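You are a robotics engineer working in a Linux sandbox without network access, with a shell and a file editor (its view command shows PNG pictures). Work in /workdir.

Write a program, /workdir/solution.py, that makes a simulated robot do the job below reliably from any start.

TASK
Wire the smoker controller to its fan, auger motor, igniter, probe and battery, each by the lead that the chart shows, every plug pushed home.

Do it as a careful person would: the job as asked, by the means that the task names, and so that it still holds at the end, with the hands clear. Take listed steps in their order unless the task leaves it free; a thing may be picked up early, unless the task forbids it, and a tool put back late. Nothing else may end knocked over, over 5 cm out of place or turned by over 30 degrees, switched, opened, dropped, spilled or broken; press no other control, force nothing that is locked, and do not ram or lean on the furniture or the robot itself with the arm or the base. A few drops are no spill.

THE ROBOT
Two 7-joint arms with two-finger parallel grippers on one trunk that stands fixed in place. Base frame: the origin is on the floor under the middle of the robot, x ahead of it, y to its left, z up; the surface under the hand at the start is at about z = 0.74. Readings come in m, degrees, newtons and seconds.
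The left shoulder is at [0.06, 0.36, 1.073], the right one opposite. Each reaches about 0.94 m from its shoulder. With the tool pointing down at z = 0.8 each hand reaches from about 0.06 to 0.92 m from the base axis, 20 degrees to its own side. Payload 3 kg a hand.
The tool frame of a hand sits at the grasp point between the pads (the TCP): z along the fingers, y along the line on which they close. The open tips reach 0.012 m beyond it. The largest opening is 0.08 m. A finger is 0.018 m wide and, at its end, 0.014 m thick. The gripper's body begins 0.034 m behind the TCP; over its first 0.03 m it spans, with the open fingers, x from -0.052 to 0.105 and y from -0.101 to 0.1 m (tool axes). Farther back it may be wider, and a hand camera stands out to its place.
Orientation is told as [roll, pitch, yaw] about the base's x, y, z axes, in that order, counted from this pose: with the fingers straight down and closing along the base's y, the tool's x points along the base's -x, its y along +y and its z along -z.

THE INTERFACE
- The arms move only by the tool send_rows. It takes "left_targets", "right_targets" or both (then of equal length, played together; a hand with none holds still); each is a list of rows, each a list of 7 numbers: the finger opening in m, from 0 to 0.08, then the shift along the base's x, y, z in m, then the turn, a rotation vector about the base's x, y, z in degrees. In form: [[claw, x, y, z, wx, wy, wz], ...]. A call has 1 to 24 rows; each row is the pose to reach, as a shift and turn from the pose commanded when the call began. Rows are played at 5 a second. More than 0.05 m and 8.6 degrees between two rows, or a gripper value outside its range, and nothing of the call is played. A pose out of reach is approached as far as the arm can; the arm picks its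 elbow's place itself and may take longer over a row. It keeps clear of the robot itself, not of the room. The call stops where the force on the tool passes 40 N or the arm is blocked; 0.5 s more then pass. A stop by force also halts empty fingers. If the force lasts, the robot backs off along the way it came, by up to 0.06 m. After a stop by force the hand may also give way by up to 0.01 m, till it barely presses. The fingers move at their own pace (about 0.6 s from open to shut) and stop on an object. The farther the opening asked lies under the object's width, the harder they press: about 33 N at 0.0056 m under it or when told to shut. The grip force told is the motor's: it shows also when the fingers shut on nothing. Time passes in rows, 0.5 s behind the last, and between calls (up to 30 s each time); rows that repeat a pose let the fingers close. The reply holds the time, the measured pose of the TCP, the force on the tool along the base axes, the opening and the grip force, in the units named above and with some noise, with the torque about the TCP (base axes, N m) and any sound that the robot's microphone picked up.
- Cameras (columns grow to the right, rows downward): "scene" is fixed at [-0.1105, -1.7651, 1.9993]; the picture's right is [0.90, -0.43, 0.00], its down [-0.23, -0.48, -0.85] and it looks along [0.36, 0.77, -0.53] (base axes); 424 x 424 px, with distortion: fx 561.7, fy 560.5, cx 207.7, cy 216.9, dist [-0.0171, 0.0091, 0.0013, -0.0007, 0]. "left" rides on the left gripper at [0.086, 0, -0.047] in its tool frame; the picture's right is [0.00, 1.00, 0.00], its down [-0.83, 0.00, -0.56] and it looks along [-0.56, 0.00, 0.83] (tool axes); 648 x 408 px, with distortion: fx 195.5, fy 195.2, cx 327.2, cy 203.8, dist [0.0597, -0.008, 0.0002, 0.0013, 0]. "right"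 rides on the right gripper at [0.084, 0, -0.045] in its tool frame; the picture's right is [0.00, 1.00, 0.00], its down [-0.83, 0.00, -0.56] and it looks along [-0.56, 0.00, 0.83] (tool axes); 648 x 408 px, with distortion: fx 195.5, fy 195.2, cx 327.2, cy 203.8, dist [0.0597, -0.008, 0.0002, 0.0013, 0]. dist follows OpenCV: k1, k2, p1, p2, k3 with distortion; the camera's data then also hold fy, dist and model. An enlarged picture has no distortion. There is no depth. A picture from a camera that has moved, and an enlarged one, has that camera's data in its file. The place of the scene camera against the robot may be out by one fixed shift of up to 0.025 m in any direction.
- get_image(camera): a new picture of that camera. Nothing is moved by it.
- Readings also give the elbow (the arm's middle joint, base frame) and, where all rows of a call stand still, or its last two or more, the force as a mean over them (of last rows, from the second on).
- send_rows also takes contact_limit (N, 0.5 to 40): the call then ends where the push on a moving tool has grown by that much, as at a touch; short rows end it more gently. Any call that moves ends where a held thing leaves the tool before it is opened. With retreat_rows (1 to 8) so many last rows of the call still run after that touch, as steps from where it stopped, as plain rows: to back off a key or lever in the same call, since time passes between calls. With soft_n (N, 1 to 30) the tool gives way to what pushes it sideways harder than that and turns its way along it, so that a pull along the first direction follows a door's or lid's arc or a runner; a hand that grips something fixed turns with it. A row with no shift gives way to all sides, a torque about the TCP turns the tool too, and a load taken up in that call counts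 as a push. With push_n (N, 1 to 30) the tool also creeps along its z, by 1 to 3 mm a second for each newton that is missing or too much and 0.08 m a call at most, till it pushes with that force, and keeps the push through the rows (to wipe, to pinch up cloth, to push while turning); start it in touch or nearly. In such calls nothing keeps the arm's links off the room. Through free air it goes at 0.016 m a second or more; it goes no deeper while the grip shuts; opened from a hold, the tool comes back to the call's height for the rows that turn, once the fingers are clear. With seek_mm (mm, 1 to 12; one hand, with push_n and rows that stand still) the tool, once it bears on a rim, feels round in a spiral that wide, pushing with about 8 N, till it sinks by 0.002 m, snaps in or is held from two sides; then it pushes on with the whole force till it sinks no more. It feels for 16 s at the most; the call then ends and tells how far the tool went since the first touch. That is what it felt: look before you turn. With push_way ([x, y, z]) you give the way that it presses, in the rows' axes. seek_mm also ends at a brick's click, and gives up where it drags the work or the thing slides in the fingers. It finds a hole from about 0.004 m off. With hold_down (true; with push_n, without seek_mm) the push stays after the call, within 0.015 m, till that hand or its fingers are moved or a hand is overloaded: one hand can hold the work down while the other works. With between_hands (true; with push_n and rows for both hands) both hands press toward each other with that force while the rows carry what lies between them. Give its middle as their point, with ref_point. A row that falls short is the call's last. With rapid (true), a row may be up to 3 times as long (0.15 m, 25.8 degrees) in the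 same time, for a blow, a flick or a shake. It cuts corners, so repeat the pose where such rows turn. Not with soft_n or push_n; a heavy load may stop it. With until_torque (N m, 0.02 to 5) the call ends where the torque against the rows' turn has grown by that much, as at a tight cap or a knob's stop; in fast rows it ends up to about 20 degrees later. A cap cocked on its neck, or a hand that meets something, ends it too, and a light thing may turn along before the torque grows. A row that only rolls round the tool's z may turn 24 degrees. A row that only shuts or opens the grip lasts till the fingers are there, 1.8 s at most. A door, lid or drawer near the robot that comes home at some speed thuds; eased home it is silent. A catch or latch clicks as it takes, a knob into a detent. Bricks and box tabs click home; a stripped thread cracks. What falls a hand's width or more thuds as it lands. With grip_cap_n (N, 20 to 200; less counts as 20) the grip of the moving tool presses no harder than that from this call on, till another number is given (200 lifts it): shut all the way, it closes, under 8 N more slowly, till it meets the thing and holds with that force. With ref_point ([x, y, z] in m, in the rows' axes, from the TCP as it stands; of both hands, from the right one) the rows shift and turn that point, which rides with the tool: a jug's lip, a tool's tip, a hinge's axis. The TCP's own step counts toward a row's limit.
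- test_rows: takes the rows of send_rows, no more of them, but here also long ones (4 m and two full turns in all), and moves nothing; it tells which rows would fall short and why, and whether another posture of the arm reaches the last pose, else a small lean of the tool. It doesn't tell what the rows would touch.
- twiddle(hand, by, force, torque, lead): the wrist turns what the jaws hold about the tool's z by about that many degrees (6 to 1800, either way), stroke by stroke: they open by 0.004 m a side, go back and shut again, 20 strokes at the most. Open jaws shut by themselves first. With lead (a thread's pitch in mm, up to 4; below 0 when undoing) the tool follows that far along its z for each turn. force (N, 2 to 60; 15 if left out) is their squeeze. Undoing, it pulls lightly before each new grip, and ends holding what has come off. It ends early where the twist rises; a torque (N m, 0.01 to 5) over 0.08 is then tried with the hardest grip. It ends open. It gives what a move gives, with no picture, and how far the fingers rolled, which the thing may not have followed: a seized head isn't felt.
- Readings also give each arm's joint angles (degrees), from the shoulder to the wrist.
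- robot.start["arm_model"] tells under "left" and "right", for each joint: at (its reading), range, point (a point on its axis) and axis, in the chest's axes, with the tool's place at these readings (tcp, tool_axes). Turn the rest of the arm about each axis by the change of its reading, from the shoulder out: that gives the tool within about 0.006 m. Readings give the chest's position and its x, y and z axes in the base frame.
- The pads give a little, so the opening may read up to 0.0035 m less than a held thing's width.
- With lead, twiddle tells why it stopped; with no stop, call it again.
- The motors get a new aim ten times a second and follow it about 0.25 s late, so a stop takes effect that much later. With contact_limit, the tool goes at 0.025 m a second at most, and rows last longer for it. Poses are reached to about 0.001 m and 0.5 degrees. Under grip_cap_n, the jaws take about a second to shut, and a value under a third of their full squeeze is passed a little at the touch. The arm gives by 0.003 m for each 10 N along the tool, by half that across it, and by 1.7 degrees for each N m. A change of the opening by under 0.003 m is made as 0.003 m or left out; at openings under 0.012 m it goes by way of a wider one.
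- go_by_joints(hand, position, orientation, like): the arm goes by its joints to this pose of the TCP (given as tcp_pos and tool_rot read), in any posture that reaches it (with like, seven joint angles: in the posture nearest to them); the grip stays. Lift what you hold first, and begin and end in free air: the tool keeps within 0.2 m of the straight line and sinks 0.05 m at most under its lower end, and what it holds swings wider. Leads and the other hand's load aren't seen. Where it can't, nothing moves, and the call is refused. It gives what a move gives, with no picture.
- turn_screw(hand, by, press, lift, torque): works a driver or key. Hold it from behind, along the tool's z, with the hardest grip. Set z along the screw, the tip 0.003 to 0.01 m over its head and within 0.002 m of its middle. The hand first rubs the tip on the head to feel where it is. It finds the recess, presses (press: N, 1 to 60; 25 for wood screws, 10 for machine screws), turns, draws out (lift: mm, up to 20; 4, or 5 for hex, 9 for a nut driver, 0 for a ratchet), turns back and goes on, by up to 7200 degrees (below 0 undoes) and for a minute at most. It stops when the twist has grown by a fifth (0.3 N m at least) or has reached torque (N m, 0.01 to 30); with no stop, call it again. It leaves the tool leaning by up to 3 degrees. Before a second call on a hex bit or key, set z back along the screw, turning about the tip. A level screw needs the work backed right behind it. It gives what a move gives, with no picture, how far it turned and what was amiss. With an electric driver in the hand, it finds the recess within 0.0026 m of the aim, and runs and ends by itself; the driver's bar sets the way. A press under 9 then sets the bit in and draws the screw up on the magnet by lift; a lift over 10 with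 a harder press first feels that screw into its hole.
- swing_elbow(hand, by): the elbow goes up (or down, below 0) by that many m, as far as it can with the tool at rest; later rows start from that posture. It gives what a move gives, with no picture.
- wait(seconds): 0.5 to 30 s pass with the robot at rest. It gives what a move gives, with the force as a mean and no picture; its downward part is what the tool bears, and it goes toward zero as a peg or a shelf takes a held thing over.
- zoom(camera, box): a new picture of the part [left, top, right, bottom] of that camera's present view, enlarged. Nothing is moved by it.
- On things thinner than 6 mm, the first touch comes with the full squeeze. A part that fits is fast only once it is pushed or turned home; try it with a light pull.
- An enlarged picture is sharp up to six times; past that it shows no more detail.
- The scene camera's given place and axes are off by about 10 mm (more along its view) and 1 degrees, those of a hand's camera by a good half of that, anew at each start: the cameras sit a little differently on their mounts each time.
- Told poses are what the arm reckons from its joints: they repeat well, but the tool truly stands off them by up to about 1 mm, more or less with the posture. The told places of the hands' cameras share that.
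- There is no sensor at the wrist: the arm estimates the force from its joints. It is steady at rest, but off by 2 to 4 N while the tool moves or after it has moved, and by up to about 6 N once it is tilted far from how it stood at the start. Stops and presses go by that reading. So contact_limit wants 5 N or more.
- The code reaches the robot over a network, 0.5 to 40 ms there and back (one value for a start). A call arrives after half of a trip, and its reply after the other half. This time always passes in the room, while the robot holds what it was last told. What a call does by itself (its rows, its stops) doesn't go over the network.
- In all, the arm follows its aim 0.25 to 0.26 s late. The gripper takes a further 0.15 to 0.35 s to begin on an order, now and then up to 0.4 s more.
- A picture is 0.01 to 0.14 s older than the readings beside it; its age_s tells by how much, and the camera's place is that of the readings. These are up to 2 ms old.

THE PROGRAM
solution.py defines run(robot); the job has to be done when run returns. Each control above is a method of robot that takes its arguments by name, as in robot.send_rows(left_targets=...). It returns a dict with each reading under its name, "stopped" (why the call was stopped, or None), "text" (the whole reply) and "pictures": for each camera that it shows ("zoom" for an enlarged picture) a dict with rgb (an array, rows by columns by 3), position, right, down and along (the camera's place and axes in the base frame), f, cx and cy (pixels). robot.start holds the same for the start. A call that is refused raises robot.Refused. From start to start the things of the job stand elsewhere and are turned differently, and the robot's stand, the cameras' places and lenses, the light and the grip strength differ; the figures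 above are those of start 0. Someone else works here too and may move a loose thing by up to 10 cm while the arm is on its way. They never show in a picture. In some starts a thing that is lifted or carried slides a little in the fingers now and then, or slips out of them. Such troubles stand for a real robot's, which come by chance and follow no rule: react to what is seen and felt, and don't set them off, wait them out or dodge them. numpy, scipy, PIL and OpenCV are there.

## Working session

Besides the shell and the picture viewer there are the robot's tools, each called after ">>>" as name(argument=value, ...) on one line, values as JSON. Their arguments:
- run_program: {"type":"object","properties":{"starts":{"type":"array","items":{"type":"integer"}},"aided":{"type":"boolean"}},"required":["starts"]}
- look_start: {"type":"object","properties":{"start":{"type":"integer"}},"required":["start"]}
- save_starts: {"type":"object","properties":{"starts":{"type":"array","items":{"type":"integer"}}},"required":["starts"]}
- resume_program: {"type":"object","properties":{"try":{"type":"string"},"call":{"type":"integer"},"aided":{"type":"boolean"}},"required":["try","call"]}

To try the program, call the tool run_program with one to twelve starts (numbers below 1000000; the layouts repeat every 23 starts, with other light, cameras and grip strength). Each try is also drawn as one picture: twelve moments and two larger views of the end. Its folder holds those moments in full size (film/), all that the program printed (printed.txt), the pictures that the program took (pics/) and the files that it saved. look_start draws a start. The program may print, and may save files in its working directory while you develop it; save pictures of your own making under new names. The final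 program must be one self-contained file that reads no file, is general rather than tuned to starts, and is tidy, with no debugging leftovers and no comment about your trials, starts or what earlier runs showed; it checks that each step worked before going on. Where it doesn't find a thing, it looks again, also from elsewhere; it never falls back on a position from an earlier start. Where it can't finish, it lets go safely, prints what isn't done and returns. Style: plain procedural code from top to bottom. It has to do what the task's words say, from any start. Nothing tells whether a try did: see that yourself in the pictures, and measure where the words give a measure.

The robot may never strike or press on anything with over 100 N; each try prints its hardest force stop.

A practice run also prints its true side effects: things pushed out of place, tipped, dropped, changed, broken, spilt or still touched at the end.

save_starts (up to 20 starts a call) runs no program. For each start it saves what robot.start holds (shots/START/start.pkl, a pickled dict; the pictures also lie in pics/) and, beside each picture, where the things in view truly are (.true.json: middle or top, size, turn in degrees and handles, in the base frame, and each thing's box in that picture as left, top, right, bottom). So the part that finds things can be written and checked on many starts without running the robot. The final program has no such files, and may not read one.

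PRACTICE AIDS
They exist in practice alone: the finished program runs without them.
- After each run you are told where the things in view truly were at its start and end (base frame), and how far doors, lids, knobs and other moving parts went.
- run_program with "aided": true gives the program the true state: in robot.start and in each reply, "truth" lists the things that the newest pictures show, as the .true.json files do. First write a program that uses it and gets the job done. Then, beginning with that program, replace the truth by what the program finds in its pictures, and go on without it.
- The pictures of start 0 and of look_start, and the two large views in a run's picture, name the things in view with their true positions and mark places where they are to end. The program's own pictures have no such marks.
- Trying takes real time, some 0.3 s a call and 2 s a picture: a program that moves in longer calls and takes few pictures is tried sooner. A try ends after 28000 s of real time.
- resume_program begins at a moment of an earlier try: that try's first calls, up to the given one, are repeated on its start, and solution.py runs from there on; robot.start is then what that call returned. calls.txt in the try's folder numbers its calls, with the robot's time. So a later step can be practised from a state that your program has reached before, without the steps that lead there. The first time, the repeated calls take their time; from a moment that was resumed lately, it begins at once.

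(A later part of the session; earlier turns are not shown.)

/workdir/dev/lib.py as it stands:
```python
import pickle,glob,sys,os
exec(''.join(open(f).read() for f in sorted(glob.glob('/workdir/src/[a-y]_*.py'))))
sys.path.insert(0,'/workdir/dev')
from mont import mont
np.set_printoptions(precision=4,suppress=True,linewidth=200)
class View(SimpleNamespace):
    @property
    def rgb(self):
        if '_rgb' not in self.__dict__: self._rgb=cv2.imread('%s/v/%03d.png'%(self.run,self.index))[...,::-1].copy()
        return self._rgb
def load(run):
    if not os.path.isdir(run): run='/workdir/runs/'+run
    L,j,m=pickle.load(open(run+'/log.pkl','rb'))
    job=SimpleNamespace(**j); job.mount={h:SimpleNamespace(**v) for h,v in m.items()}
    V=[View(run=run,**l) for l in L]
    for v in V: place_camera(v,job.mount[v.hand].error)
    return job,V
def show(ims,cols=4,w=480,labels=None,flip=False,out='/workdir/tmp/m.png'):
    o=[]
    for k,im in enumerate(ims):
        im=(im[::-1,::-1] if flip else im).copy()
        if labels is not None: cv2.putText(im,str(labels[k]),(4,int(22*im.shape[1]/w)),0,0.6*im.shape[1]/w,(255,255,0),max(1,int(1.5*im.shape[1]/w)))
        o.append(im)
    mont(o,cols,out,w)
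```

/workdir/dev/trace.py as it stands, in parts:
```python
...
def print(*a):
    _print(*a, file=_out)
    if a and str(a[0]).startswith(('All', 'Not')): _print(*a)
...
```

>>> run_program(starts=[161,162,171,176,177,182,183,188,189,191,192,195])

```text
start 161: the program ran to its end; ended at 760 s after 459 calls; force stops 0; side effects: none; picture: runs/032_start161/film.png
truly, at the start (base frame, m): orange lead middle [0.634, -0.281, 0.745]; orange plug middle [0.575, -0.388, 0.746], turned 162.0 degrees; orange plug middle [0.616, -0.395, 0.746], turned 156.0 degrees; red lead middle [0.538, 0.132, 0.743]; red plug middle [0.575, 0.245, 0.746], turned -29.0 degrees; red plug middle [0.615, 0.226, 0.747], turned -45.0 degrees; purple lead middle [0.686, -0.377, 0.744]; purple plug middle [0.69, -0.493, 0.746], turned 11.0 degrees; purple plug middle [0.733, -0.491, 0.746], turned 14.0 degrees; green lead middle [0.632, 0.239, 0.742]; green plug middle [0.667, 0.354, 0.746], turned 14.0 degrees; green plug middle [0.706, 0.334, 0.746], turned 57.0 degrees; white lead middle [0.747, -0.172, 0.742]; white plug middle [0.714, -0.057, 0.746], turned 59.0 degrees; white plug middle [0.757, -0.053, 0.746], turned 26.0 degrees
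truly, at the end (base frame, m): orange lead middle [0.683, 0.165, 0.761]; orange plug middle [0.777, 0.034, 0.786], turned -96.0 degrees; orange plug middle [0.777, 0.295, 0.786], turned -92.0 degrees; red lead middle [0.669, 0.09, 0.764]; red plug middle [0.777, 0.165, 0.786], turned 88.0 degrees; red plug middle [0.777, -0.008, 0.786], turned 91.0 degrees; purple lead middle [0.666, -0.165, 0.761]; purple plug middle [0.777, -0.24, 0.786], turned -113.0 degrees; purple plug middle [0.777, -0.092, 0.786], turned 90.0 degrees; green lead middle [0.685, -0.186, 0.769]; green plug middle [0.777, -0.05, 0.786], turned 84.0 degrees; green plug middle [0.777, -0.325, 0.786], turned -83.0 degrees; white lead middle [0.688, -0.277, 0.769]; white plug middle [0.777, -0.134, 0.786], turned 75.0 degrees; white plug middle [0.777, -0.422, 0.786], turned -83.0 degrees; wiring chart middle [1.07, -0.134, 0.873], turned -86.0 degrees
All five leads are plugged in at both ends.

start 162: the program ran to its end; ended at 653 s after 410 calls; force stops 0; side effects: none; picture: runs/032_start162/film.png
truly, at the start (base frame, m): orange lead middle [0.552, -0.032, 0.742]; orange plug middle [0.571, -0.15, 0.746], turned -166.0 degrees; orange plug middle [0.613, -0.135, 0.746], turned -167.0 degrees; red lead middle [0.618, 0.187, 0.742]; red plug middle [0.588, 0.303, 0.746], turned 173.0 degrees; red plug middle [0.632, 0.306, 0.746], turned 25.0 degrees; purple lead middle [0.708, -0.198, 0.742]; purple plug middle [0.653, -0.305, 0.746], turned 60.0 degrees; purple plug middle [0.695, -0.317, 0.746], turned 156.0 degrees; green lead middle [0.691, 0.342, 0.742]; green plug middle [0.661, 0.457, 0.746], turned 57.0 degrees; green plug middle [0.704, 0.46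, 0.746], turned 24.0 degrees; white lead middle [0.692, -0.002, 0.742]; white plug middle [0.667, 0.115, 0.746], turned 54.0 degrees; white plug middle [0.711, 0.117, 0.746], turned 30.0 degrees
truly, at the end (base frame, m): orange lead middle [0.683, 0.314, 0.763]; orange plug middle [0.777, 0.184, 0.786], turned -92.0 degrees; orange plug middle [0.777, 0.445, 0.786], turned 113.0 degrees; red lead middle [0.668, 0.228, 0.764]; red plug middle [0.777, 0.315, 0.786], turned -88.0 degrees; red plug middle [0.777, 0.142, 0.786], turned -85.0 degrees; purple lead middle [0.667, -0.015, 0.759]; purple plug middle [0.777, -0.09, 0.786], turned 93.0 degrees; purple plug middle [0.777, 0.058, 0.786], turned 140.0 degrees; green lead middle [0.686, -0.038, 0.766]; green plug middle [0.776, 0.1, 0.787], turned 113.0 degrees; green plug middle [0.777, -0.175, 0.786], turned 88.0 degrees; white lead middle [0.69, -0.128, 0.766]; white plug middle [0.777, 0.016, 0.786], turned -87.0 degrees; white plug middle [0.777, -0.272, 0.786], turned -87.0 degrees; wiring chart middle [1.096, -0.002, 0.873], turned -93.0 degrees
All five leads are plugged in at both ends.

start 171: the program ran to its end; ended at 817 s after 488 calls; force stops 0; side effects: none; picture: runs/032_start171/film.png
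truly, at the start (base frame, m): orange lead middle [0.536, -0.008, 0.741]; orange plug middle [0.57, -0.123, 0.746], turned -153.0 degrees; orange plug middle [0.609, -0.103, 0.746], turned -153.0 degrees; red lead middle [0.583, 0.343, 0.742]; red plug middle [0.619, 0.458, 0.746], turned 139.0 degrees; red plug middle [0.658, 0.437, 0.746], turned 0.0 degrees; purple lead middle [0.632, -0.175, 0.742]; purple plug middle [0.571, -0.281, 0.746], turned 25.0 degrees; purple plug middle [0.613, -0.291, 0.746], turned 161.0 degrees; green lead middle [0.745, 0.381, 0.742]; green plug middle [0.717, 0.497, 0.746], turned 57.0 degrees; green plug middle [0.761, 0.5, 0.746], turned 23.0 degrees; white lead middle [0.65, -0.013, 0.742]; white plug middle [0.671, 0.105, 0.746], turned 30.0 degrees; white plug middle [0.712, 0.089, 0.746], turned 52.0 degrees
truly, at the end (base frame, m): orange lead middle [0.682, 0.316, 0.763]; orange plug middle [0.777, 0.184, 0.786], turned -96.0 degrees; orange plug middle [0.776, 0.445, 0.785], turned 150.0 degrees; red lead middle [0.668, 0.227, 0.763]; red plug middle [0.777, 0.315, 0.786], turned -90.0 degrees; red plug middle [0.777, 0.142, 0.786], turned -88.0 degrees; purple lead middle [0.666, -0.011, 0.761]; purple plug middle [0.777, -0.09, 0.786], turned -108.0 degrees; purple plug middle [0.777, 0.058, 0.786], turned 102.0 degrees; green lead middle [0.685, -0.038, 0.768]; green plug middle [0.777, 0.1, 0.786], turned -85.0 degrees; green plug middle [0.777, -0.175, 0.786], turned -85.0 degrees; white lead middle [0.703, -0.129, 0.771]; white plug middle [0.777, 0.016, 0.786], turned 90.0 degrees; white plug middle [0.777, -0.272, 0.786], turned 89.0 degrees; wiring chart middle [1.04, 0.053, 0.873], turned -93.0 degrees
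All five leads are plugged in at both ends.

start 176: the program ran to its end; ended at 645 s after 400 calls; force stops 0; side effects: none; picture: runs/032_start176/film.png
truly, at the start (base frame, m): orange lead middle [0.678, -0.188, 0.742]; orange plug middle [0.678, -0.309, 0.746], turned 21.0 degrees; orange plug middle [0.72, -0.299, 0.746], turned 169.0 degrees; red lead middle [0.575, 0.148, 0.744]; red plug middle [0.557, 0.27, 0.746], turned 11.0 degrees; red plug middle [0.591, 0.262, 0.747], turned -9.0 degrees; purple lead middle [0.626, -0.33, 0.742]; purple plug middle [0.662, -0.444, 0.746], turned 96.0 degrees; purple plug middle [0.701, -0.423, 0.746], turned -161.0 degrees; green lead middle [0.622, 0.231, 0.742]; green plug middle [0.663, 0.344, 0.746], turned -18.0 degrees; green plug middle [0.7, 0.319, 0.746], turned 138.0 degrees; white lead middle [0.696, -0.039, 0.742]; white plug middle [0.652, 0.073, 0.746], turned 30.0 degrees; white plug middle [0.696, 0.08, 0.746], turned 44.0 degrees
truly, at the end (base frame, m): orange lead middle [0.682, 0.216, 0.761]; orange plug middle [0.776, 0.085, 0.785], turned -162.0 degrees; orange plug middle [0.777, 0.345, 0.786], turned -101.0 degrees; red lead middle [0.67, 0.123, 0.767]; red plug middle [0.777, 0.215, 0.786], turned 88.0 degrees; red plug middle [0.777, 0.042, 0.786], turned 90.0 degrees; purple lead middle [0.666, -0.116, 0.761]; purple plug middle [0.777, -0.19, 0.786], turned -98.0 degrees; purple plug middle [0.777, -0.042, 0.786], turned -116.0 degrees; green lead middle [0.685, -0.138, 0.768]; green plug middle [0.777, 0.0, 0.786], turned -83.0 degrees; green plug middle [0.777, -0.275, 0.785], turned 41.0 degrees; white lead middle [0.689, -0.228, 0.77]; white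 plug middle [0.777, -0.084, 0.786], turned -90.0 degrees; white plug middle [0.777, -0.372, 0.786], turned 87.0 degrees; wiring chart middle [1.062, -0.107, 0.873], turned -89.0 degrees
All five leads are plugged in at both ends.

start 177: the program ran to its end; ended at 371 s after 241 calls; force stops 0; side effects: rig red lead a on the floor; rig red lead b on the floor; picture: runs/032_start177/film.png
truly, at the start (base frame, m): orange lead middle [0.683, -0.079, 0.744]; orange plug middle [0.602, -0.161, 0.746], turned 150.0 degrees; orange plug middle [0.638, -0.195, 0.747], turned 162.0 degrees; red lead middle [0.668, 0.212, 0.742]; red plug middle [0.627, 0.325, 0.746], turned 168.0 degrees; red plug middle [0.671, 0.332, 0.746], turned 24.0 degrees; purple lead middle [0.693, -0.266, 0.744]; purple plug middle [0.677, -0.382, 0.746], turned 179.0 degrees; purple plug middle [0.719, -0.384, 0.746], turned -176.0 degrees; green lead middle [0.695, 0.343, 0.742]; green plug middle [0.686, 0.465, 0.746], turned 11.0 degrees; green plug middle [0.724, 0.443, 0.746], turned -20.0 degrees; white lead middle [0.664, -0.106, 0.747]; white plug middle [0.634, 0.01, 0.746], turned 14.0 degrees; white plug middle [0.694, 0.003, 0.746], turned -21.0 degrees
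truly, at the end (base frame, m): orange lead middle [0.683, 0.265, 0.764]; orange plug middle [0.777, 0.134, 0.786], turned -92.0 degrees; orange plug middle [0.777, 0.395, 0.786], turned -79.0 degrees; red lead middle [0.476, -0.49, 0.005]; red plug middle [0.522, -0.364, 0.007], turned -4.0 degrees; red plug middle [0.386, -0.391, 0.007], turned -152.0 degrees; purple lead middle [0.723, -0.301, 0.743]; purple plug middle [0.709, -0.419, 0.747], turned 109.0 degrees; purple plug middle [0.767, -0.415, 0.747], turned 8.0 degrees; green lead middle [0.621, 0.574, 0.743]; green plug middle [0.691, 0.478, 0.746], turned -166.0 degrees; green plug middle [0.675, 0.482, 0.746], turned 15.0 degrees; white lead middle [0.704, -0.414, 0.746]; white plug middle [0.742, -0.3, 0.747], turned -7.0 degrees; white plug middle [0.67, -0.294, 0.747], turned -13.0 degrees; wiring chart middle [1.066, 0.05, 0.873], turned -97.0 degrees
Not done: AUGER, IGNITER, PROBE, POWER (the AUGER lead could not be plugged in).

start 182: the program ran to its end; ended at 769 s after 475 calls; force stops 0; side effects: none; picture: runs/032_start182/film.png
truly, at the start (base frame, m): orange lead middle [0.698, -0.197, 0.744]; orange plug middle [0.637, -0.3, 0.746], turned 157.0 degrees; orange plug middle [0.681, -0.316, 0.746], turned 162.0 degrees; red lead middle [0.558, 0.153, 0.742]; red plug middle [0.584, 0.27, 0.746], turned 129.0 degrees; red plug middle [0.624, 0.253, 0.746], turned -7.0 degrees; purple lead middle [0.7, -0.278, 0.744]; purple plug middle [0.67, -0.389, 0.746], turned -3.0 degrees; purple plug middle [0.713, -0.397, 0.746], turned -9.0 degrees; green lead middle [0.744, 0.234, 0.742]; green plug middle [0.684, 0.328, 0.746], turned 140.0 degrees; green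 plug middle [0.72, 0.354, 0.746], turned 98.0 degrees; white lead middle [0.737, -0.08, 0.742]; white plug middle [0.689, 0.03, 0.746], turned 111.0 degrees; white plug middle [0.732, 0.039, 0.746], turned 145.0 degrees
truly, at the end (base frame, m): orange lead middle [0.682, 0.215, 0.763]; orange plug middle [0.777, 0.084, 0.786], turned -95.0 degrees; orange plug middle [0.777, 0.345, 0.786], turned -136.0 degrees; red lead middle [0.668, 0.129, 0.762]; red plug middle [0.777, 0.215, 0.786], turned -88.0 degrees; red plug middle [0.777, 0.042, 0.786], turned -88.0 degrees; purple lead middle [0.668, -0.126, 0.76]; purple plug middle [0.777, -0.19, 0.786], turned 94.0 degrees; purple plug middle [0.776, -0.042, 0.786], turned 121.0 degrees; green lead middle [0.686, -0.133, 0.767]; green plug middle [0.777, 0.0, 0.786], turned 82.0 degrees; green plug middle [0.777, -0.275, 0.786], turned 87.0 degrees; white lead middle [0.689, -0.228, 0.768]; white plug middle [0.777, -0.084, 0.786], turned -84.0 degrees; white plug middle [0.777, -0.372, 0.786], turned -74.0 degrees; wiring chart middle [1.073, 0.044, 0.873], turned -98.0 degrees
All five leads are plugged in at both ends.

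start 183: the program ran to its end; ended at 709 s after 428 calls; force stops 0; side effects: none; picture: runs/032_start183/film.png
truly, at the start (base frame, m): orange lead middle [0.608, -0.11, 0.744]; orange plug middle [0.574, -0.226, 0.746], turned 176.0 degrees; orange plug middle [0.646, -0.229, 0.746], turned -176.0 degrees; red lead middle [0.718, 0.162, 0.742]; red plug middle [0.677, 0.275, 0.746], turned 178.0 degrees; red plug middle [0.72, 0.282, 0.746], turned 33.0 degrees; purple lead middle [0.653, -0.199, 0.742]; purple plug middle [0.65, -0.319, 0.746], turned 16.0 degrees; purple plug middle [0.693, -0.312, 0.746], turned 164.0 degrees; green lead middle [0.619, 0.238, 0.742]; green plug middle [0.592, 0.355, 0.746], turned 56.0 degrees; green plug middle [0.636, 0.357, 0.746], turned 22.0 degrees; white lead middle [0.717, -0.08, 0.742]; white plug middle [0.707, 0.039, 0.746], turned 60.0 degrees; white plug middle [0.75, 0.034, 0.746], turned 27.0 degrees
truly, at the end (base frame, m): orange lead middle [0.683, 0.265, 0.763]; orange plug middle [0.777, 0.134, 0.786], turned -91.0 degrees; orange plug middle [0.776, 0.395, 0.785], turned -167.0 degrees; red lead middle [0.669, 0.178, 0.761]; red plug middle [0.777, 0.265, 0.786], turned -83.0 degrees; red plug middle [0.777, 0.092, 0.786], turned -78.0 degrees; purple lead middle [0.666, -0.063, 0.761]; purple plug middle [0.776, -0.14, 0.785], turned -105.0 degrees; purple plug middle [0.777, 0.008, 0.786], turned 134.0 degrees; green lead middle [0.686, -0.087, 0.767]; green plug middle [0.777, 0.05, 0.786], turned -71.0 degrees; green plug middle [0.777, -0.225, 0.786], turned -69.0 degrees; white lead middle [0.69, -0.178, 0.768]; white plug middle [0.777, -0.034, 0.786], turned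 -88.0 degrees; white plug middle [0.777, -0.322, 0.786], turned -84.0 degrees; wiring chart middle [1.066, 0.111, 0.873], turned -99.0 degrees
All five leads are plugged in at both ends.

start 188: the program ran to its end; ended at 937 s after 582 calls; force stops 0; side effects: none; picture: runs/032_start188/film.png
truly, at the start (base frame, m): orange lead middle [0.618, -0.073, 0.742]; orange plug middle [0.592, -0.19, 0.746], turned 53.0 degrees; orange plug middle [0.636, -0.191, 0.746], turned 173.0 degrees; red lead middle [0.67, 0.194, 0.742]; red plug middle [0.609, 0.298, 0.746], turned 177.0 degrees; red plug middle [0.651, 0.313, 0.746], turned 79.0 degrees; purple lead middle [0.653, -0.234, 0.742]; purple plug middle [0.621, -0.353, 0.746], turned 34.0 degrees; purple plug middle [0.664, -0.345, 0.746], turned -175.0 degrees; green lead middle [0.72, 0.309, 0.742]; green plug middle [0.652, 0.408, 0.746], turned 76.0 degrees; green plug middle [0.693, 0.425, 0.746], turned 44.0 degrees; white lead middle [0.754, -0.018, 0.742]; white plug middle [0.709, 0.085, 0.746], turned 107.0 degrees; white plug middle [0.749, 0.105, 0.746], turned 91.0 degrees
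truly, at the end (base frame, m): orange lead middle [0.682, 0.265, 0.764]; orange plug middle [0.777, 0.134, 0.786], turned -93.0 degrees; orange plug middle [0.777, 0.395, 0.786], turned -109.0 degrees; red lead middle [0.668, 0.178, 0.763]; red plug middle [0.777, 0.265, 0.786], turned -88.0 degrees; red plug middle [0.777, 0.092, 0.786], turned -106.0 degrees; purple lead middle [0.668, -0.056, 0.761]; purple plug middle [0.776, -0.14, 0.786], turned 86.0 degrees; purple plug middle [0.777, 0.008, 0.786], turned 114.0 degrees; green lead middle [0.687, -0.089, 0.766]; green plug middle [0.777, 0.05, 0.786], turned 83.0 degrees; green plug middle [0.777, -0.225, 0.786], turned -89.0 degrees; white lead middle [0.69, -0.174, 0.767]; white plug middle [0.777, -0.034, 0.786], turned 28.0 degrees; white plug middle [0.777, -0.322, 0.786], turned 75.0 degrees; wiring chart middle [1.075, 0.117, 0.873], turned -84.0 degrees
All five leads are plugged in at both ends.

start 189: the program ran to its end; ended at 655 s after 406 calls; force stops 0; side effects: none; picture: runs/032_start189/film.png
truly, at the start (base frame, m): orange lead middle [0.534, -0.095, 0.741]; orange plug middle [0.582, -0.205, 0.746], turned -146.0 degrees; orange plug middle [0.618, -0.18, 0.746], turned -146.0 degrees; red lead middle [0.645, 0.271, 0.742]; red plug middle [0.62, 0.388, 0.746], turned 169.0 degrees; red plug middle [0.664, 0.389, 0.746], turned 29.0 degrees; purple lead middle [0.727, -0.231, 0.742]; purple plug middle [0.672, -0.337, 0.746], turned 59.0 degrees; purple plug middle [0.714, -0.35, 0.746], turned 156.0 degrees; green lead middle [0.735, 0.245, 0.742]; green plug middle [0.7, 0.359, 0.746], turned 67.0 degrees; green plug middle [0.744, 0.364, 0.746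], turned 64.0 degrees; white lead middle [0.717, 0.026, 0.742]; white plug middle [0.708, 0.145, 0.746], turned 55.0 degrees; white plug middle [0.751, 0.14, 0.747], turned 52.0 degrees
truly, at the end (base frame, m): orange lead middle [0.684, 0.266, 0.762]; orange plug middle [0.777, 0.134, 0.786], turned 91.0 degrees; orange plug middle [0.777, 0.395, 0.786], turned 94.0 degrees; red lead middle [0.668, 0.177, 0.764]; red plug middle [0.777, 0.265, 0.786], turned -88.0 degrees; red plug middle [0.777, 0.092, 0.786], turned -80.0 degrees; purple lead middle [0.667, -0.063, 0.759]; purple plug middle [0.777, -0.14, 0.786], turned -98.0 degrees; purple plug middle [0.776, 0.008, 0.785], turned -128.0 degrees; green lead middle [0.687, -0.087, 0.766]; green plug middle [0.777, 0.05, 0.786], turned 89.0 degrees; green plug middle [0.777, -0.225, 0.786], turned 88.0 degrees; white lead middle [0.69, -0.178, 0.766]; white plug middle [0.777, -0.034, 0.786], turned -87.0 degrees; white plug middle [0.777, -0.322, 0.786], turned -83.0 degrees; wiring chart middle [1.082, -0.041, 0.873], turned -84.0 degrees
All five leads are plugged in at both ends.

start 191: the program ran to its end; ended at 891 s after 521 calls; force stops 0; side effects: none; picture: runs/032_start191/film.png
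truly, at the start (base frame, m): orange lead middle [0.713, -0.146, 0.743]; orange plug middle [0.632, -0.235, 0.746], turned -3.0 degrees; orange plug middle [0.67, -0.257, 0.747], turned -100.0 degrees; red lead middle [0.607, 0.181, 0.742]; red plug middle [0.561, 0.291, 0.746], turned -180.0 degrees; red plug middle [0.582, 0.295, 0.746], turned 76.0 degrees; purple lead middle [0.724, -0.265, 0.744]; purple plug middle [0.701, -0.382, 0.746], turned 180.0 degrees; purple plug middle [0.744, -0.384, 0.746], turned 179.0 degrees; green lead middle [0.645, 0.29, 0.742]; green plug middle [0.639, 0.409, 0.746], turned 142.0 degrees; green plug middle [0.683, 0.403, 0.746], turned 108.0 degrees; white lead middle [0.651, -0.072, 0.742]; white plug middle [0.666, 0.047, 0.746], turned 37.0 degrees; white plug middle [0.708, 0.033, 0.746], turned 3.0 degrees
truly, at the end (base frame, m): orange lead middle [0.683, 0.265, 0.764]; orange plug middle [0.777, 0.134, 0.786], turned -92.0 degrees; orange plug middle [0.777, 0.395, 0.786], turned -121.0 degrees; red lead middle [0.668, 0.178, 0.764]; red plug middle [0.777, 0.265, 0.786], turned -88.0 degrees; red plug middle [0.777, 0.092, 0.786], turned -27.0 degrees; purple lead middle [0.666, -0.065, 0.761]; purple plug middle [0.777, -0.14, 0.786], turned -99.0 degrees; purple plug middle [0.777, 0.008, 0.786], turned -109.0 degrees; green lead middle [0.685, -0.087, 0.768]; green plug middle [0.777, 0.05, 0.786], turned -86.0 degrees; green plug middle [0.777, -0.225, 0.786], turned -72.0 degrees; white lead middle [0.689, -0.176, 0.769]; white plug middle [0.777, -0.034, 0.786], turned -90.0 degrees; white plug middle [0.777, -0.322, 0.786], turned -85.0 degrees; wiring chart middle [1.088, 0.167, 0.873], turned -94.0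 degrees
All five leads are plugged in at both ends.

start 192: the program ran to its end; ended at 665 s after 418 calls; force stops 0; side effects: none; picture: runs/032_start192/film.png
truly, at the start (base frame, m): orange lead middle [0.643, -0.114, 0.742]; orange plug middle [0.577, -0.214, 0.746], turned 45.0 degrees; orange plug middle [0.618, -0.231, 0.746], turned 149.0 degrees; red lead middle [0.66, 0.111, 0.742]; red plug middle [0.632, 0.224, 0.746], turned -179.0 degrees; red plug middle [0.675, 0.231, 0.746], turned 25.0 degrees; purple lead middle [0.657, -0.259, 0.742]; purple plug middle [0.625, -0.374, 0.746], turned 62.0 degrees; purple plug middle [0.669, -0.378, 0.746], turned 166.0 degrees; green lead middle [0.729, 0.285, 0.742]; green plug middle [0.677, 0.393, 0.746], turned 68.0 degrees; green plug middle [0.719, 0.404, 0.746], turned 35.0 degrees; white lead middle [0.737, -0.086, 0.742]; white plug middle [0.692, 0.025, 0.746], turned 78.0 degrees; white plug middle [0.736, 0.033, 0.746], turned 76.0 degrees
truly, at the end (base frame, m): orange lead middle [0.683, 0.215, 0.764]; orange plug middle [0.777, 0.084, 0.785], turned -101.0 degrees; orange plug middle [0.777, 0.345, 0.786], turned -36.0 degrees; red lead middle [0.668, 0.134, 0.763]; red plug middle [0.777, 0.215, 0.786], turned -79.0 degrees; red plug middle [0.777, 0.042, 0.786], turned 61.0 degrees; purple lead middle [0.666, -0.116, 0.763]; purple plug middle [0.777, -0.19, 0.786], turned -92.0 degrees; purple plug middle [0.777, -0.042, 0.786], turned -95.0 degrees; green lead middle [0.685, -0.137, 0.769]; green plug middle [0.776, 0.0, 0.786], turned -106.0 degrees; green plug middle [0.777, -0.275, 0.786], turned 92.0 degrees; white lead middle [0.695, -0.229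, 0.769]; white plug middle [0.777, -0.084, 0.786], turned 90.0 degrees; white plug middle [0.777, -0.372, 0.786], turned 89.0 degrees; wiring chart middle [1.082, 0.049, 0.873], turned -90.0 degrees
All five leads are plugged in at both ends.

start 195: the program ran to its end; ended at 680 s after 429 calls; force stops 0; side effects: none; picture: runs/032_start195/film.png
truly, at the start (base frame, m): orange lead middle [0.622, -0.075, 0.742]; orange plug middle [0.586, -0.189, 0.746], turned 69.0 degrees; orange plug middle [0.63, -0.194, 0.746], turned 166.0 degrees; red lead middle [0.691, 0.173, 0.742]; red plug middle [0.63, 0.276, 0.746], turned -169.0 degrees; red plug middle [0.673, 0.292, 0.746], turned 34.0 degrees; purple lead middle [0.709, -0.297, 0.742]; purple plug middle [0.71, -0.416, 0.746], turned 87.0 degrees; purple plug middle [0.753, -0.408, 0.746], turned -176.0 degrees; green lead middle [0.624, 0.252, 0.744]; green plug middle [0.607, 0.379, 0.746], turned 3.0 degrees; green plug middle [0.657, 0.357, 0.746], turned 2.0 degrees; white lead middle [0.749, -0.1, 0.742]; white plug middle [0.703, 0.006, 0.746], turned 40.0 degrees; white plug middle [0.744, 0.022, 0.746], turned 34.0 degrees
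truly, at the end (base frame, m): orange lead middle [0.685, 0.213, 0.763]; orange plug middle [0.777, 0.084, 0.786], turned 90.0 degrees; orange plug middle [0.777, 0.345, 0.786], turned -90.0 degrees; red lead middle [0.668, 0.13, 0.764]; red plug middle [0.777, 0.215, 0.786], turned 88.0 degrees; red plug middle [0.777, 0.042, 0.786], turned 90.0 degrees; purple lead middle [0.666, -0.114, 0.761]; purple plug middle [0.777, -0.19, 0.786], turned -97.0 degrees; purple plug middle [0.777, -0.042, 0.786], turned 116.0 degrees; green lead middle [0.685, -0.137, 0.768]; green plug middle [0.777, 0.0, 0.786], turned -87.0 degrees; green plug middle [0.777, -0.275, 0.786], turned -56.0 degrees; white lead middle [0.69, -0.226, 0.769]; white plug middle [0.777, -0.084, 0.786], turned 86.0 degrees; white plug middle [0.777, -0.372, 0.786], turned -82.0 degrees; wiring chart middle [1.064, 0.136, 0.873], turned -82.0 degrees
All five leads are plugged in at both ends.
```

```bash
cd /workdir && cp -r src src_v7; for n in 161 162 171 176 177 182 183 188 189 191 192 195; do echo "== $n"; python3 dev/brief.py 032_start$n | grep -vE "^[0-9]+ #[0-9]+ .: (d0\.[0-9]+ \| wire . . body c0\.[0-9]+ ->. v[0-9]+ p15\([^)]*\)!? p23\([^)]*\)!?( p2[3-7]\([^)]*\))?( U.)?|(d[a-z0-9.]+ )?\| (make|adva) . . s=0.2[123] c[0-2]\.[0-9]+( w=0.00[12][0-9] z=-?[01].[0-9])?( U.)?)$" | cut -c1-330; done
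```

```text
== 161

0 #41 o: RAKE white True (0.044 -0.172 h0) #41 Ul
2 #72 o: RAKE red False #72 | make r L s=0.13 c4.20 Ul
8 #190 r: d1.60 | wire r L body c1.60 w=0.0114 z=2.5 ->6 v77 p15(0.3 0.9 -2.2) p23(3.8 0.9 -1.9)! p23(3.9 0.9 -1.8) Ul
9 #214 r: d0.00 | wire r L body c0.00 ->1 v83 p15(-2.0) p23(1.6) p27(3.5)! p27(3.5)
12 #273 p: d0.06 | wire p R body c0.06 ->3 v101 p15(-6.0) S23(2.9 -0.7 2.2)! p23(3.2 -0.7 2.1)
15 #338 g: d1.90 | adva g R s=0.23 c0.32 H6
20 #438 w: d0.00 | wire w R body c0.00 ->4 v149 p15(3.2)! p23(3.5) CHECK [0, 1, 2, 3, 4, 5, 6, 7, 8, 9] t760 All five leads are plugged in at both ends.
== 162

5 #134 o: d0.00 | wire o L body c0.00 ->0 v61 p15(-2.2) p23(1.4) p27(3.9)! p27(4.1) Ul
14 #318 g: d0.69 | wire g L body c0.69 ->2 v115 p15(-0.8) p23(-0.1) p27(3.6 -0.9 -1.6)! p27(4.0 -0.9 -1.7)
15 #341 g: d1.43 | wire g R body c1.43 ->8 v121 p15(3.7)! p23(4.3)
16 #362 w: d0.08 | wire w R body c0.08 ->9 v127 p15(-3.6) S23(4.5 1.2 1.7)! p23(4.9)
17 #388 w: d0.01 | wire w R body c0.01 ->4 v133 p15(2.8)! p23(4.1 1.6 0.8) CHECK [0, 1, 2, 3, 4, 5, 6, 7, 8, 9] t652 All five leads are plugged in at both ends.
== 171

0 #41 o: RAKE orange False #41 | make r R s=0.23 c0.83
1 #59 o: RAKE orange False #59 | make g L s=0.22 c2.29 w=0.0020 z=0.9
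2 #77 o: RAKE orange False #77 d12.32 | adva o L s=0.18 c0.92
4 #113 o: d1.60 | wire o L body c1.60 -> None
5 #122 o: d2.19 | adva o L s=0.20 c0.42 w=0.0020 z=0.6
7 #158 o: d1.41 | wire o L body c1.41 ->5 v72 p15(-4.2) S23(-2.4 1.6 -1.5) 17s p23(1.4)! p25(1.5) move failed rise {'left': array([2., 6., 6., 0., 1., 0.])}
20 #428 w: dinf | adva w R s=0.23 c0.32 H27 w=0.0024 z=19.7
22 #467 w: d0.00 | wire w R body c0.00 ->4 v162 p15(3.0)! p23(3.1) CHECK [0, 1, 2, 3, 4, 5, 6, 7, 8, 9] t817 All five leads are plugged in at both ends.
== 176

6 #162 r: dinf | adva r L s=0.23 c0.73 H27 w=0.0033 z=20.1
7 #180 r: d1.47 | wire r L body c1.47 w=0.0119 z=4.4 ->6 v73 p15(-0.4 -0.3 1.7) p23(4.0 -0.2 1.7)! p23(4.0 -0.2 1.7)
10 #242 p: d0.23 | wire p L body c0.23 ->3 v91 p15(-3.4) S23(0.9)! p23(1.2)
12 #289 g: d1.47 | adva g R s=0.20 c1.06
13 #307 g: RAKE white False #307 d0.00 | wire g R body c0.00 ->8 v109 p15(-2.4) p23(1.7)! p24(1.7)
16 #373 w: d0.00 | wire w R body c0.00 ->4 v127 p15(-5.5) S23(2.5)! p23(2.5) CHECK [0, 1, 2, 3, 4, 5, 6, 7, 8, 9] t645 All five leads are plugged in at both ends.
== 177

4 #114 o: RAKE orange True (0.038 -0.214 h-0) #114
5 #125 o: !!#129 stopped in row 1 (right hand): the force on the tool changed by as much as was asked; the  move failed rake {'right': array([43., 0., -7., 0., 0., 0.])} RAKE orange True (0.050 -0.194 h-0) #125
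6 #136 o: !!#141 ['heard: thud, thud'] RAKE orange True (0.052 -0.176 h-0) #136
7 #147 o: d15.36 | adva o L s=0.21 c0.62 w=0.0022 z=2.0
8 #165 o: d0.00 | wire o L body c0.00 w=0.0118 z=1.7 ->5 v74 p15(-3.6 -0.5 -1.6) S23(0.2) 18s p23(0.4) p27(2.3) R23(4.2)! p26(4.4) move failed rise {'left': array([ 1., -2., 5., -1., 0., 0.])}
10 #216 r: dinf
11 #221 r: dinf
12 #226 r: dinf
13 #231 r: dinf
14 #236 r: dinf
15 #241 r: dinf Not done: AUGER, IGNITER, PROBE, POWER (the AUGER lead could not be pl
== 182

1 #61 o: | make g L s=0.21 c4.26
10 #232 r: d0.19 | wire r L body c0.19 ->6 v91 p15(-2.9) S23(1.4)! p23(1.5)
13 #294 p: d0.07 | wire p R body c0.07 w=0.0117 z=1.8 ->3 v109 p15(2.1) p23(4.9 -1.6 0.1)! p25(6.0 -1.6 0.3)
14 #316 p: d0.04 | wire p R body c0.04 -> None
15 #325 p: d0.63 | wire p R body c0.63 -> None
16 #334 p: d1.23 | wire p R body c1.23 w=0.0120 z=2.0 ->7 v125 p15(0.4 -1.6 0.9) p23(5.2 -1.7 1.0)! p26(5.2 -1.7 1.0)
18 #375 g: d0.74 | wire g L body c0.74 ->2 v137 p15(0.7 0.1 2.2) p23(1.0 0.3 2.0) p27(1.1 0.3 2.0) R23(3.9)! p23(3.9)
19 #399 g: d0.07 | wire g R body c0.07 w=0.0117 z=1.8 ->8 v143 p15(-7.7) S23(2.1 -2.3 2.4)! p23(2.3 -2.3 2.5)
20 #425 w: d0.47 | wire w R body c0.47 ->9 v149 p15(-3.2 -1.7 1.3) S23(1.6 -1.8 1.8)! p23(2.0 -1.8 1.7)
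21 #451 w: d0.15 | wire w R body c0.15 ->4 v155 p15(-3.1 -1.6 0.0) p23(-2.9) p27(4.7 -1.6 0.8)! p27(4.8 -1.6 0.8) CHECK [0, 1, 2, 3, 4, 5, 6, 7, 8, 9] t769 All five leads are plugged in at both ends.
== 183

3 #97 o: d0.00 | wire o L body c0.00 ->5 v49 p15(-2.8 -0.8 -2.4) p23(-1.2 -0.6 -2.2) p27(1.6 -0.7 -2.0)! p27(1.6 -0.7 -1.9)
7 #182 r: d0.07 | wire r L body c0.07 ->6 v73 p15(-1.8) p23(-1.6) p27(-1.4) R23(-2.5 -0.6 -2.6) R23(5.0 -0.6 2.9)! p25(5.1 -0.6 2.9)
18 #407 w: d0.08 | wire w R body c0.08 ->4 v139 p15(3.8)! p23(3.8) CHECK [0, 1, 2, 3, 4, 5, 6, 7, 8, 9] t709 All five leads are plugged in at both ends.
== 188

1 #111 o: | make g L s=0.22 c3.01 w=0.0017 z=-0.1
2 #129 o: RAKE white True (0.036 +0.070 h-0) #129
9 #258 r: d0.42 | wire r R body c0.42 ->1 v123 p15(-4.0) S23(4.3 -1.0 2.0) 8s! p23(4.5 -0.8 1.9)
11 #305 p: d8.22 | adva p R s=0.23 c0.39 w=0.0013 z=0.1 SHAKE r #314 v135
12 #323 p: RAKE purple False #323 d4.61 | adva p R s=0.09 c2.29
13 #342 p: RAKE purple False #342 d2.62 | adva p R s=0.16 c0.85 w=0.0020 z=0.2
14 #360 p: d0.31 | wire p R body c0.31 ->7 v152 p15(-3.5) S23(-0.2 -2.3 -0.0) 10s p23(0.8 -2.3 -0.2) p27(1.3 -2.1 -0.5) R23(2.0 -2.1 -2.5) R23(6.4 -2.3 0.7)! p24(6.9 -2.3 0.2) move failed rise {'right': array([ 0., -2., 4., -0., 0., 0.])}
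16 #412 g: d2.28 | adva g R s=0.23 c0.49 H9 w=0.0027 z=1.9
17 #430 g: d0.00 | wire g R body c0.00 ->8 v170 p15(-1.4) S23(0.4 -1.1 3.1) 18s p23(0.8 -1.0 3.2) p27(0.9 -1.0 3.2) R23(3.6)! p24(3.6)
19 #483 w: dinf | adva w L s=0.22 c2.62 w=0.0013 z=-0.4 -> None
20 #496 w: dinf | adva w L s=0.18 c3.11 w=0.0018 z=-0.2
21 #515 w: dinf | adva w R s=0.20 c0.87
22 #534 w: d0.19 | wire w R body c0.19 ->9 v199 p15(-3.3) S23(4.8 -1.3 1.7)! p23(5.2 -1.3 1.6)
23 #560 w: d0.04 | wire w R body c0.04 ->4 v205 p15(3.7)! p23(4.6) CHECK [0, 1, 2, 3, 4, 5, 6, 7, 8, 9] t937 All five leads are plugged in at both ends.
== 189

0 #41 o: RAKE orange False #41 | make r L s=0.23 c0.30
1 #59 o: RAKE orange False #59 | make w R s=0.23 c0.35
2 #77 o: RAKE orange False #77 | make g R s=0.23 c1.21
3 #95 o: RAKE orange False #95 d12.26 | adva o L s=0.17 c1.38
5 #131 o: d1.59 | wire o L body c1.59 w=0.0116 z=1.9 ->5 v61 p15(-2.4) p23(3.4)! p25(3.5)
13 #299 g: dinf | adva g R s=0.23 c1.27 H15 w=0.0030 z=7.5
16 #361 w: d0.02 | wire w R body c0.02 ->9 v127 p15(0.2) p23(3.4) p27(6.0)! p27(6.3)
17 #384 w: d0.00 | wire w R body c0.00 ->4 v133 p15(3.7)! p23(4.4) CHECK [0, 1, 2, 3, 4, 5, 6, 7, 8, 9] t655 All five leads are plugged in at both ends.
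== 191

3 #95 o: | make p R s=0.21 c1.54 w=0.0032 z=-0.3
12 #273 p: d0.07 | wire p R body c0.07 ->3 v103 p15(-2.3) S23(-1.0) 10s p23(-1.0) p27(-0.9) R23(-1.0 0.4 -3.8) R23(1.9 0.2 3.8) S23(2.2)! p23(2.2)
18 #409 w: d1.16 | wire w L body c1.16 w=0.0115 z=4.8 ->4 v139 p15(-8.5 -1.1 -1.8) !!#426 stopped in row 2 (left hand): the held thing left the tool; the commanded pose is now the  S23(-6.0 -2.3 -0.4)
20 #455 w: dinf | adva w R s=0.19 c0.76 Ur
22 #498 w: d0.24 | wire w R body c0.24 ->4 v163 p15(0.3) p23(5.2)! p23(5.2) CHECK [0, 1, 2, 3, 4, 5, 6, 7, 8, 9] t891 All five leads are plugged in at both ends.
== 192

12 #279 p: d0.07 | wire p R body c0.07 ->7 v103 p15(-5.4) S23(2.8)! p23(3.0)
15 #347 g: d2.25 | wire g R body c2.25 w=0.0120 z=2.1 ->8 v121 p15(-6.7) S23(2.7 1.2 2.2)! p23(3.3)
17 #395 w: d0.00 | wire w R body c0.00 ->4 v133 p15(-1.6) p23(2.5)! p25(2.6) CHECK [0, 1, 2, 3, 4, 5, 6, 7, 8, 9] t665 All five leads are plugged in at both ends.
== 195

9 #221 p: | make w R s=0.21 c3.19
12 #279 p: d0.07 | wire p R body c0.07 ->7 v103 p15(-7.8) S23(-2.7)! p23(-2.5)
18 #407 w: d0.00 | wire w R body c0.00 ->4 v139 p15(0.9) p23(3.7)! p24(3.7) CHECK [0, 1, 2, 3, 4, 5, 6, 7, 8, 9] t680 All five leads are plugged in at both ends.
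```

```bash
cd /workdir && python3 dev/seq.py 032_start177 0 11 2.4 0.66 -0.66
```

```text
16 surveys
```

View /workdir/tmp/m.png

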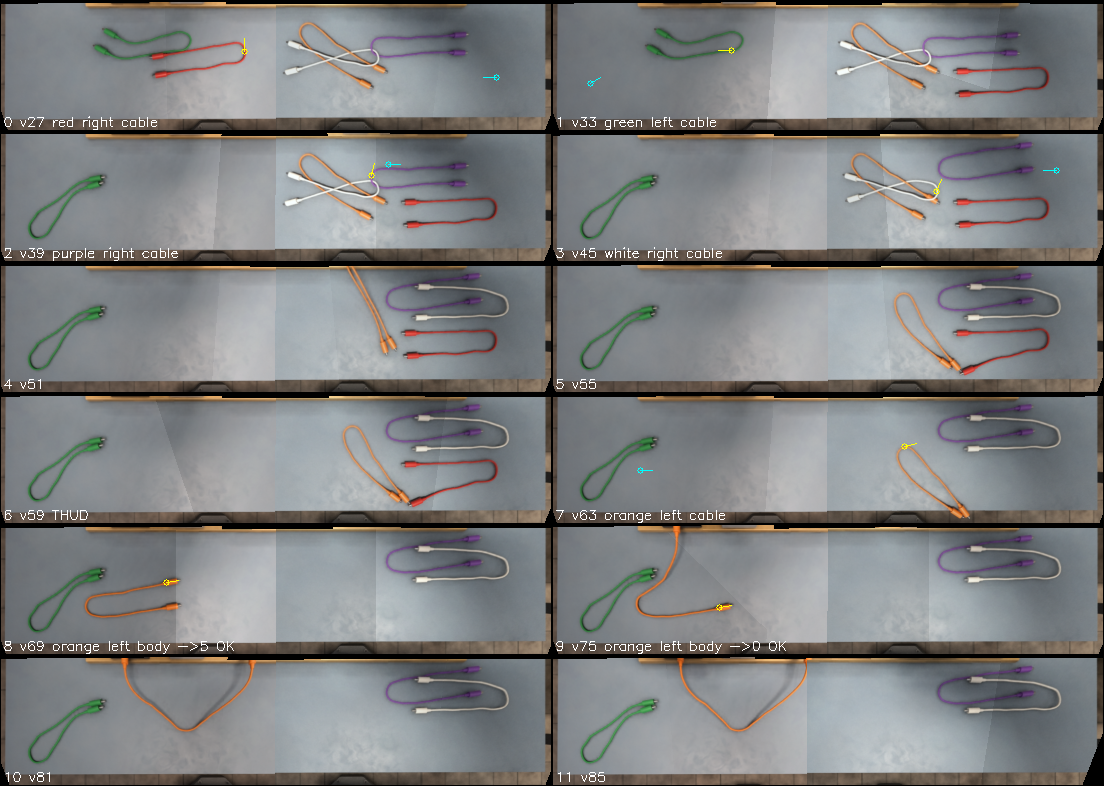

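```bash
cd /workdir && grep -h "shut w=0.00[0-4]" runs/032_start188/trace.txt | cut -c1-110; python3 - <<'EOF'
import glob,numpy as np,re
for f in sorted(glob.glob('/workdir/runs/032_*/trace.txt')):
    L=open(f).read().splitlines()
    W=[(float(l.split()[1][2:]),float(l.split()[2][2:]),float(re.search(r'\[(.*?)\]',l).group(1).split()[2])) for l in L if l.startswith('   shut')]
    print(f[14:26],' '.join('%.1f/%.1f/%.0f'%(w*1000,z,F) for w,z,F in W if w<0.006),'| plug',np.round(np.median([w for w,_,_ in W if w>0.006])*1000,1))
R=[]
for f in sorted(glob.glob('/workdir/runs/032_*/trace.txt')):
    L=open(f).read().splitlines()
    for i,l in enumerate(L):
        if l.startswith(' take'): hand=l.split()[3][0]
        if l.startswith('   shut'): gz=float(l.split()[2][2:])
        if l.startswith('   free') and 'p15' in L[i+1]:
            fr=[float(x) for x in l.split()[1:4]]; b=[float(x) for x in l.split('[')[1].strip(']').split()]
            p=[float(x) for x in L[i+1].split()[2:5]]; k=i+1; n=0
            while k<len(L) and not L[k].startswith('SURVEY'):
                if 'push p4' in L[k]: end=[float(x) for x in L[k].split()[2:5]]
                k+=1
            miss=L[i+2].split()[:2]==['push','p4'] or L[i+2].startswith('   free')
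            R.append((hand,miss,fr[1]-b[1],fr[2],p[2],end[1]-b[1],end[2],gz,end[0]-b[0],p[0]-b[0]))
for h in 'lr':
    for m in (0,1):
        a=np.array([r[2:] for r in R if r[0]==h and r[1]==m]); print(h,m,len(a),a.mean(0).round(2),a.std(0).round(2))
print(np.array([r[2:] for r in R if r[1]]).round(1))
EOF
python3 dev/seq.py 032_start188 10 21 2.4 0.66 -0.66
```

```text
   shut w=0.0017 z=0.3 F [-1.6 -0.6  1.7] open 0.020 q [31, 65, 7, 73, -10, 19, 0]
   shut w=0.0017 z=-0.1 F [ 1.8 -2.4  6.2] open 0.020 q [7, 49, 4, 106, -4, 1, -2]
   shut w=0.0021 z=-0.2 F [2.2 0.6 3.9] open 0.020 q [42, 46, -13, 112, -26, 2, 52]
   shut w=0.0027 z=0.4 F [-3.1 -1.7  1.2] open 0.020 q [32, 50, -13, 102, -23, 10, 58]
   shut w=0.0024 z=-0.3 F [ 1.6 -1.   4.3] open 0.020 q [56, 79, -36, 55, 37, 33, 14]
   shut w=0.0020 z=0.3 F [-1.9 -0.3  3.8] open 0.020 q [-15, 45, 2, 113, -18, -3, 12]
   shut w=0.0013 z=0.1 F [-1.8 -3.2  3. ] open 0.020 q [17, 43, -1, 118, -20, -6, 17]
   shut w=0.0022 z=-0.1 F [-2.8 -1.6  4.1] open 0.020 q [5, 34, 10, 126, -102, 13, 118]
   shut w=0.0020 z=0.2 F [-2.   0.6  1.3] open 0.020 q [58, 43, -48, 137, -64, -14, 112]
   shut w=0.0027 z=1.9 F [-1.5 -2.6 -0.4] open 0.020 q [12, 42, -15, 117, 98, -1, -70]
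   shut w=0.0013 z=-0.4 F [ 1.  -0.2  3.2] open 0.020 q [-24, 49, 22, 98, 0, 53, -136]
   shut w=0.0018 z=-0.2 F [ 0.7 -0.7  1.3] open 0.020 q [43, 47, -39, 118, 10, 34, 106]
   shut w=0.0022 z=0.4 F [-3.7 -2.1  5.9] open 0.020 q [53, 50, -14, 96, -25, 32, 99]
032_start161 1.8/1.2/5 2.7/-0.2/1 2.4/-0.2/1 2.7/-0.3/2 2.4/-0.4/1 1.8/0.9/6 2.1/0.7/6 2.1/1.0/6 2.4/0.8/8 2.1/0.8/6 | plug 11.4
032_start162 2.4/0.1/2 2.4/-0.1/2 2.4/-0.1/4 2.4/0.2/2 2.4/0.2/2 2.0/0.1/2 2.4/-0.0/3 2.7/-0.2/3 | plug 11.8
032_start171 2.1/0.1/4 2.0/0.9/6 2.5/0.6/6 2.3/0.8/7 2.0/0.6/5 2.1/0.6/5 2.3/0.2/5 2.0/0.1/4 2.1/0.1/6 2.1/0.1/4 2.4/0.1/3 2.4/19.7/-1 | plug 11.8
032_start176 2.6/0.8/3 2.6/1.1/7 2.6/0.6/5 2.6/1.1/4 3.3/20.1/0 2.6/0.8/7 3.0/0.7/6 | plug 11.9
032_start177 2.5/1.6/6 2.5/1.2/6 2.8/1.5/6 2.8/1.6/7 2.2/2.0/4 | plug 11.8
032_start182 2.3/1.4/7 2.6/0.7/3 2.6/0.8/3 2.1/0.8/4 2.1/1.4/5 2.1/1.4/5 2.1/0.8/5 2.1/0.7/4 2.3/0.9/6 2.6/0.8/4 | plug 11.7
032_start183 2.0/-0.8/4 2.4/-1.0/5 2.4/-0.4/3 2.4/-0.4/6 2.4/-0.3/6 2.0/-0.6/6 2.0/-0.7/5 2.4/-0.4/3 2.0/-0.6/1 | plug 11.6
032_start188 1.7/0.3/2 1.7/-0.1/6 2.1/-0.2/4 2.7/0.4/1 2.4/-0.3/4 2.0/0.3/4 1.3/0.1/3 2.2/-0.1/4 2.0/0.2/1 2.7/1.9/-0 1.3/-0.4/3 1.8/-0.2/1 2.2/0.4/6 | plug 11.5
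032_start189 2.3/-0.4/4 2.6/-0.1/2 2.6/-0.3/0 2.3/-0.1/5 2.6/-0.3/5 2.6/-0.1/3 2.6/-0.3/4 3.0/7.5/2 | plug 11.6
032_start191 2.9/-0.1/2 2.6/-0.2/3 2.6/-0.5/1 3.2/-0.3/3 2.9/-0.7/2 2.9/-0.2/4 2.6/-0.8/2 2.6/-0.0/4 2.6/-0.1/3 2.9/-0.2/1 2.9/-0.3/5 2.9/-0.1/1 | plug 11.8
032_start192 2.3/-0.5/4 2.3/-0.6/1 2.5/-0.4/4 2.1/-0.6/5 2.5/-0.6/5 2.3/-0.5/3 2.5/-0.5/5 2.8/-0.3/1 | plug 11.7
032_start195 2.5/-0.5/0 2.4/-0.4/2 2.5/-0.2/2 2.5/-0.3/3 2.5/-0.1/2 2.4/-0.6/-0 2.5/-0.5/3 2.5/-0.3/1 2.4/-0.7/0 | plug 11.8
l 0 44 [ 0.05  0.4  -0.51 -0.03 -0.78  0.24  0.3  -2.99] [0.4  0.34 0.88 0.33 0.96 0.94 0.95 2.02]
l 1 5 [ 0.42  0.4  -0.84  0.04 -0.02  1.92 -2.76 -7.28] [0.19 0.24 0.8  0.68 0.21 1.48 4.5  2.07]
r 0 51 [-0.03  0.46  0.71  0.02  0.64  0.08  0.49 -2.38] [0.37 0.38 0.42 0.47 0.4  0.61 1.42 2.1 ]
r 1 13 [-0.14  0.34  0.02 -0.2   1.19  0.39  0.05 -7.7 ] [0.33 0.34 0.72 0.7  0.73 0.76 1.93 1.6 ]
[[ -0.7   0.   -0.3  -0.7   2.2   0.7   0.7  -8.5]
 [ -0.4   0.   -0.1   0.6   0.7   0.4   1.5  -6.9]
 [  0.7   0.2  -0.9   1.3  -0.4   1.3  -1.   -6.7]
 [  0.5   0.5  -0.2  -0.3   0.1   1.1  -1.5  -6.1]
 [ -0.4   0.8   0.    0.2   1.5   0.6   1.1  -6.9]
 [  0.4   0.4  -1.6  -0.7   0.1   1.7   1.8  -6.1]
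 [  0.1   0.8   0.3   0.1   0.2   0.7  -1.7  -6.1]
 [  0.    0.5   0.2  -1.    2.3   1.8  -2.4 -12.3]
 [  0.1   0.7   1.3   0.    1.5   0.2  -1.5  -6.6]
 [  0.3   0.5   0.4  -1.    2.   -0.    2.   -6.5]
 [  0.2   0.4  -0.9  -1.9   0.5   0.2   3.4  -7. ]
 [  0.2   1.    1.    0.    1.5   0.3  -1.5  -6.4]
 [ -0.1  -0.    0.1   0.1   1.4  -0.    0.9  -7.5]
 [ -0.2  -0.2  -1.5   0.1   0.8  -0.1  -1.8  -6.3]
 [  0.4   0.1  -1.8  -0.2  -0.1   4.8 -11.4 -11.4]
 [ -0.3   0.2  -0.5   0.2  -0.   -0.3   1.   -7.3]
 [ -0.7   0.2   0.7   0.6   1.1   2.1   0.8  -9.1]
 [  0.2   0.3  -0.1   0.2  -0.   -0.8  -3.6  -8.8]]
24 surveys
```

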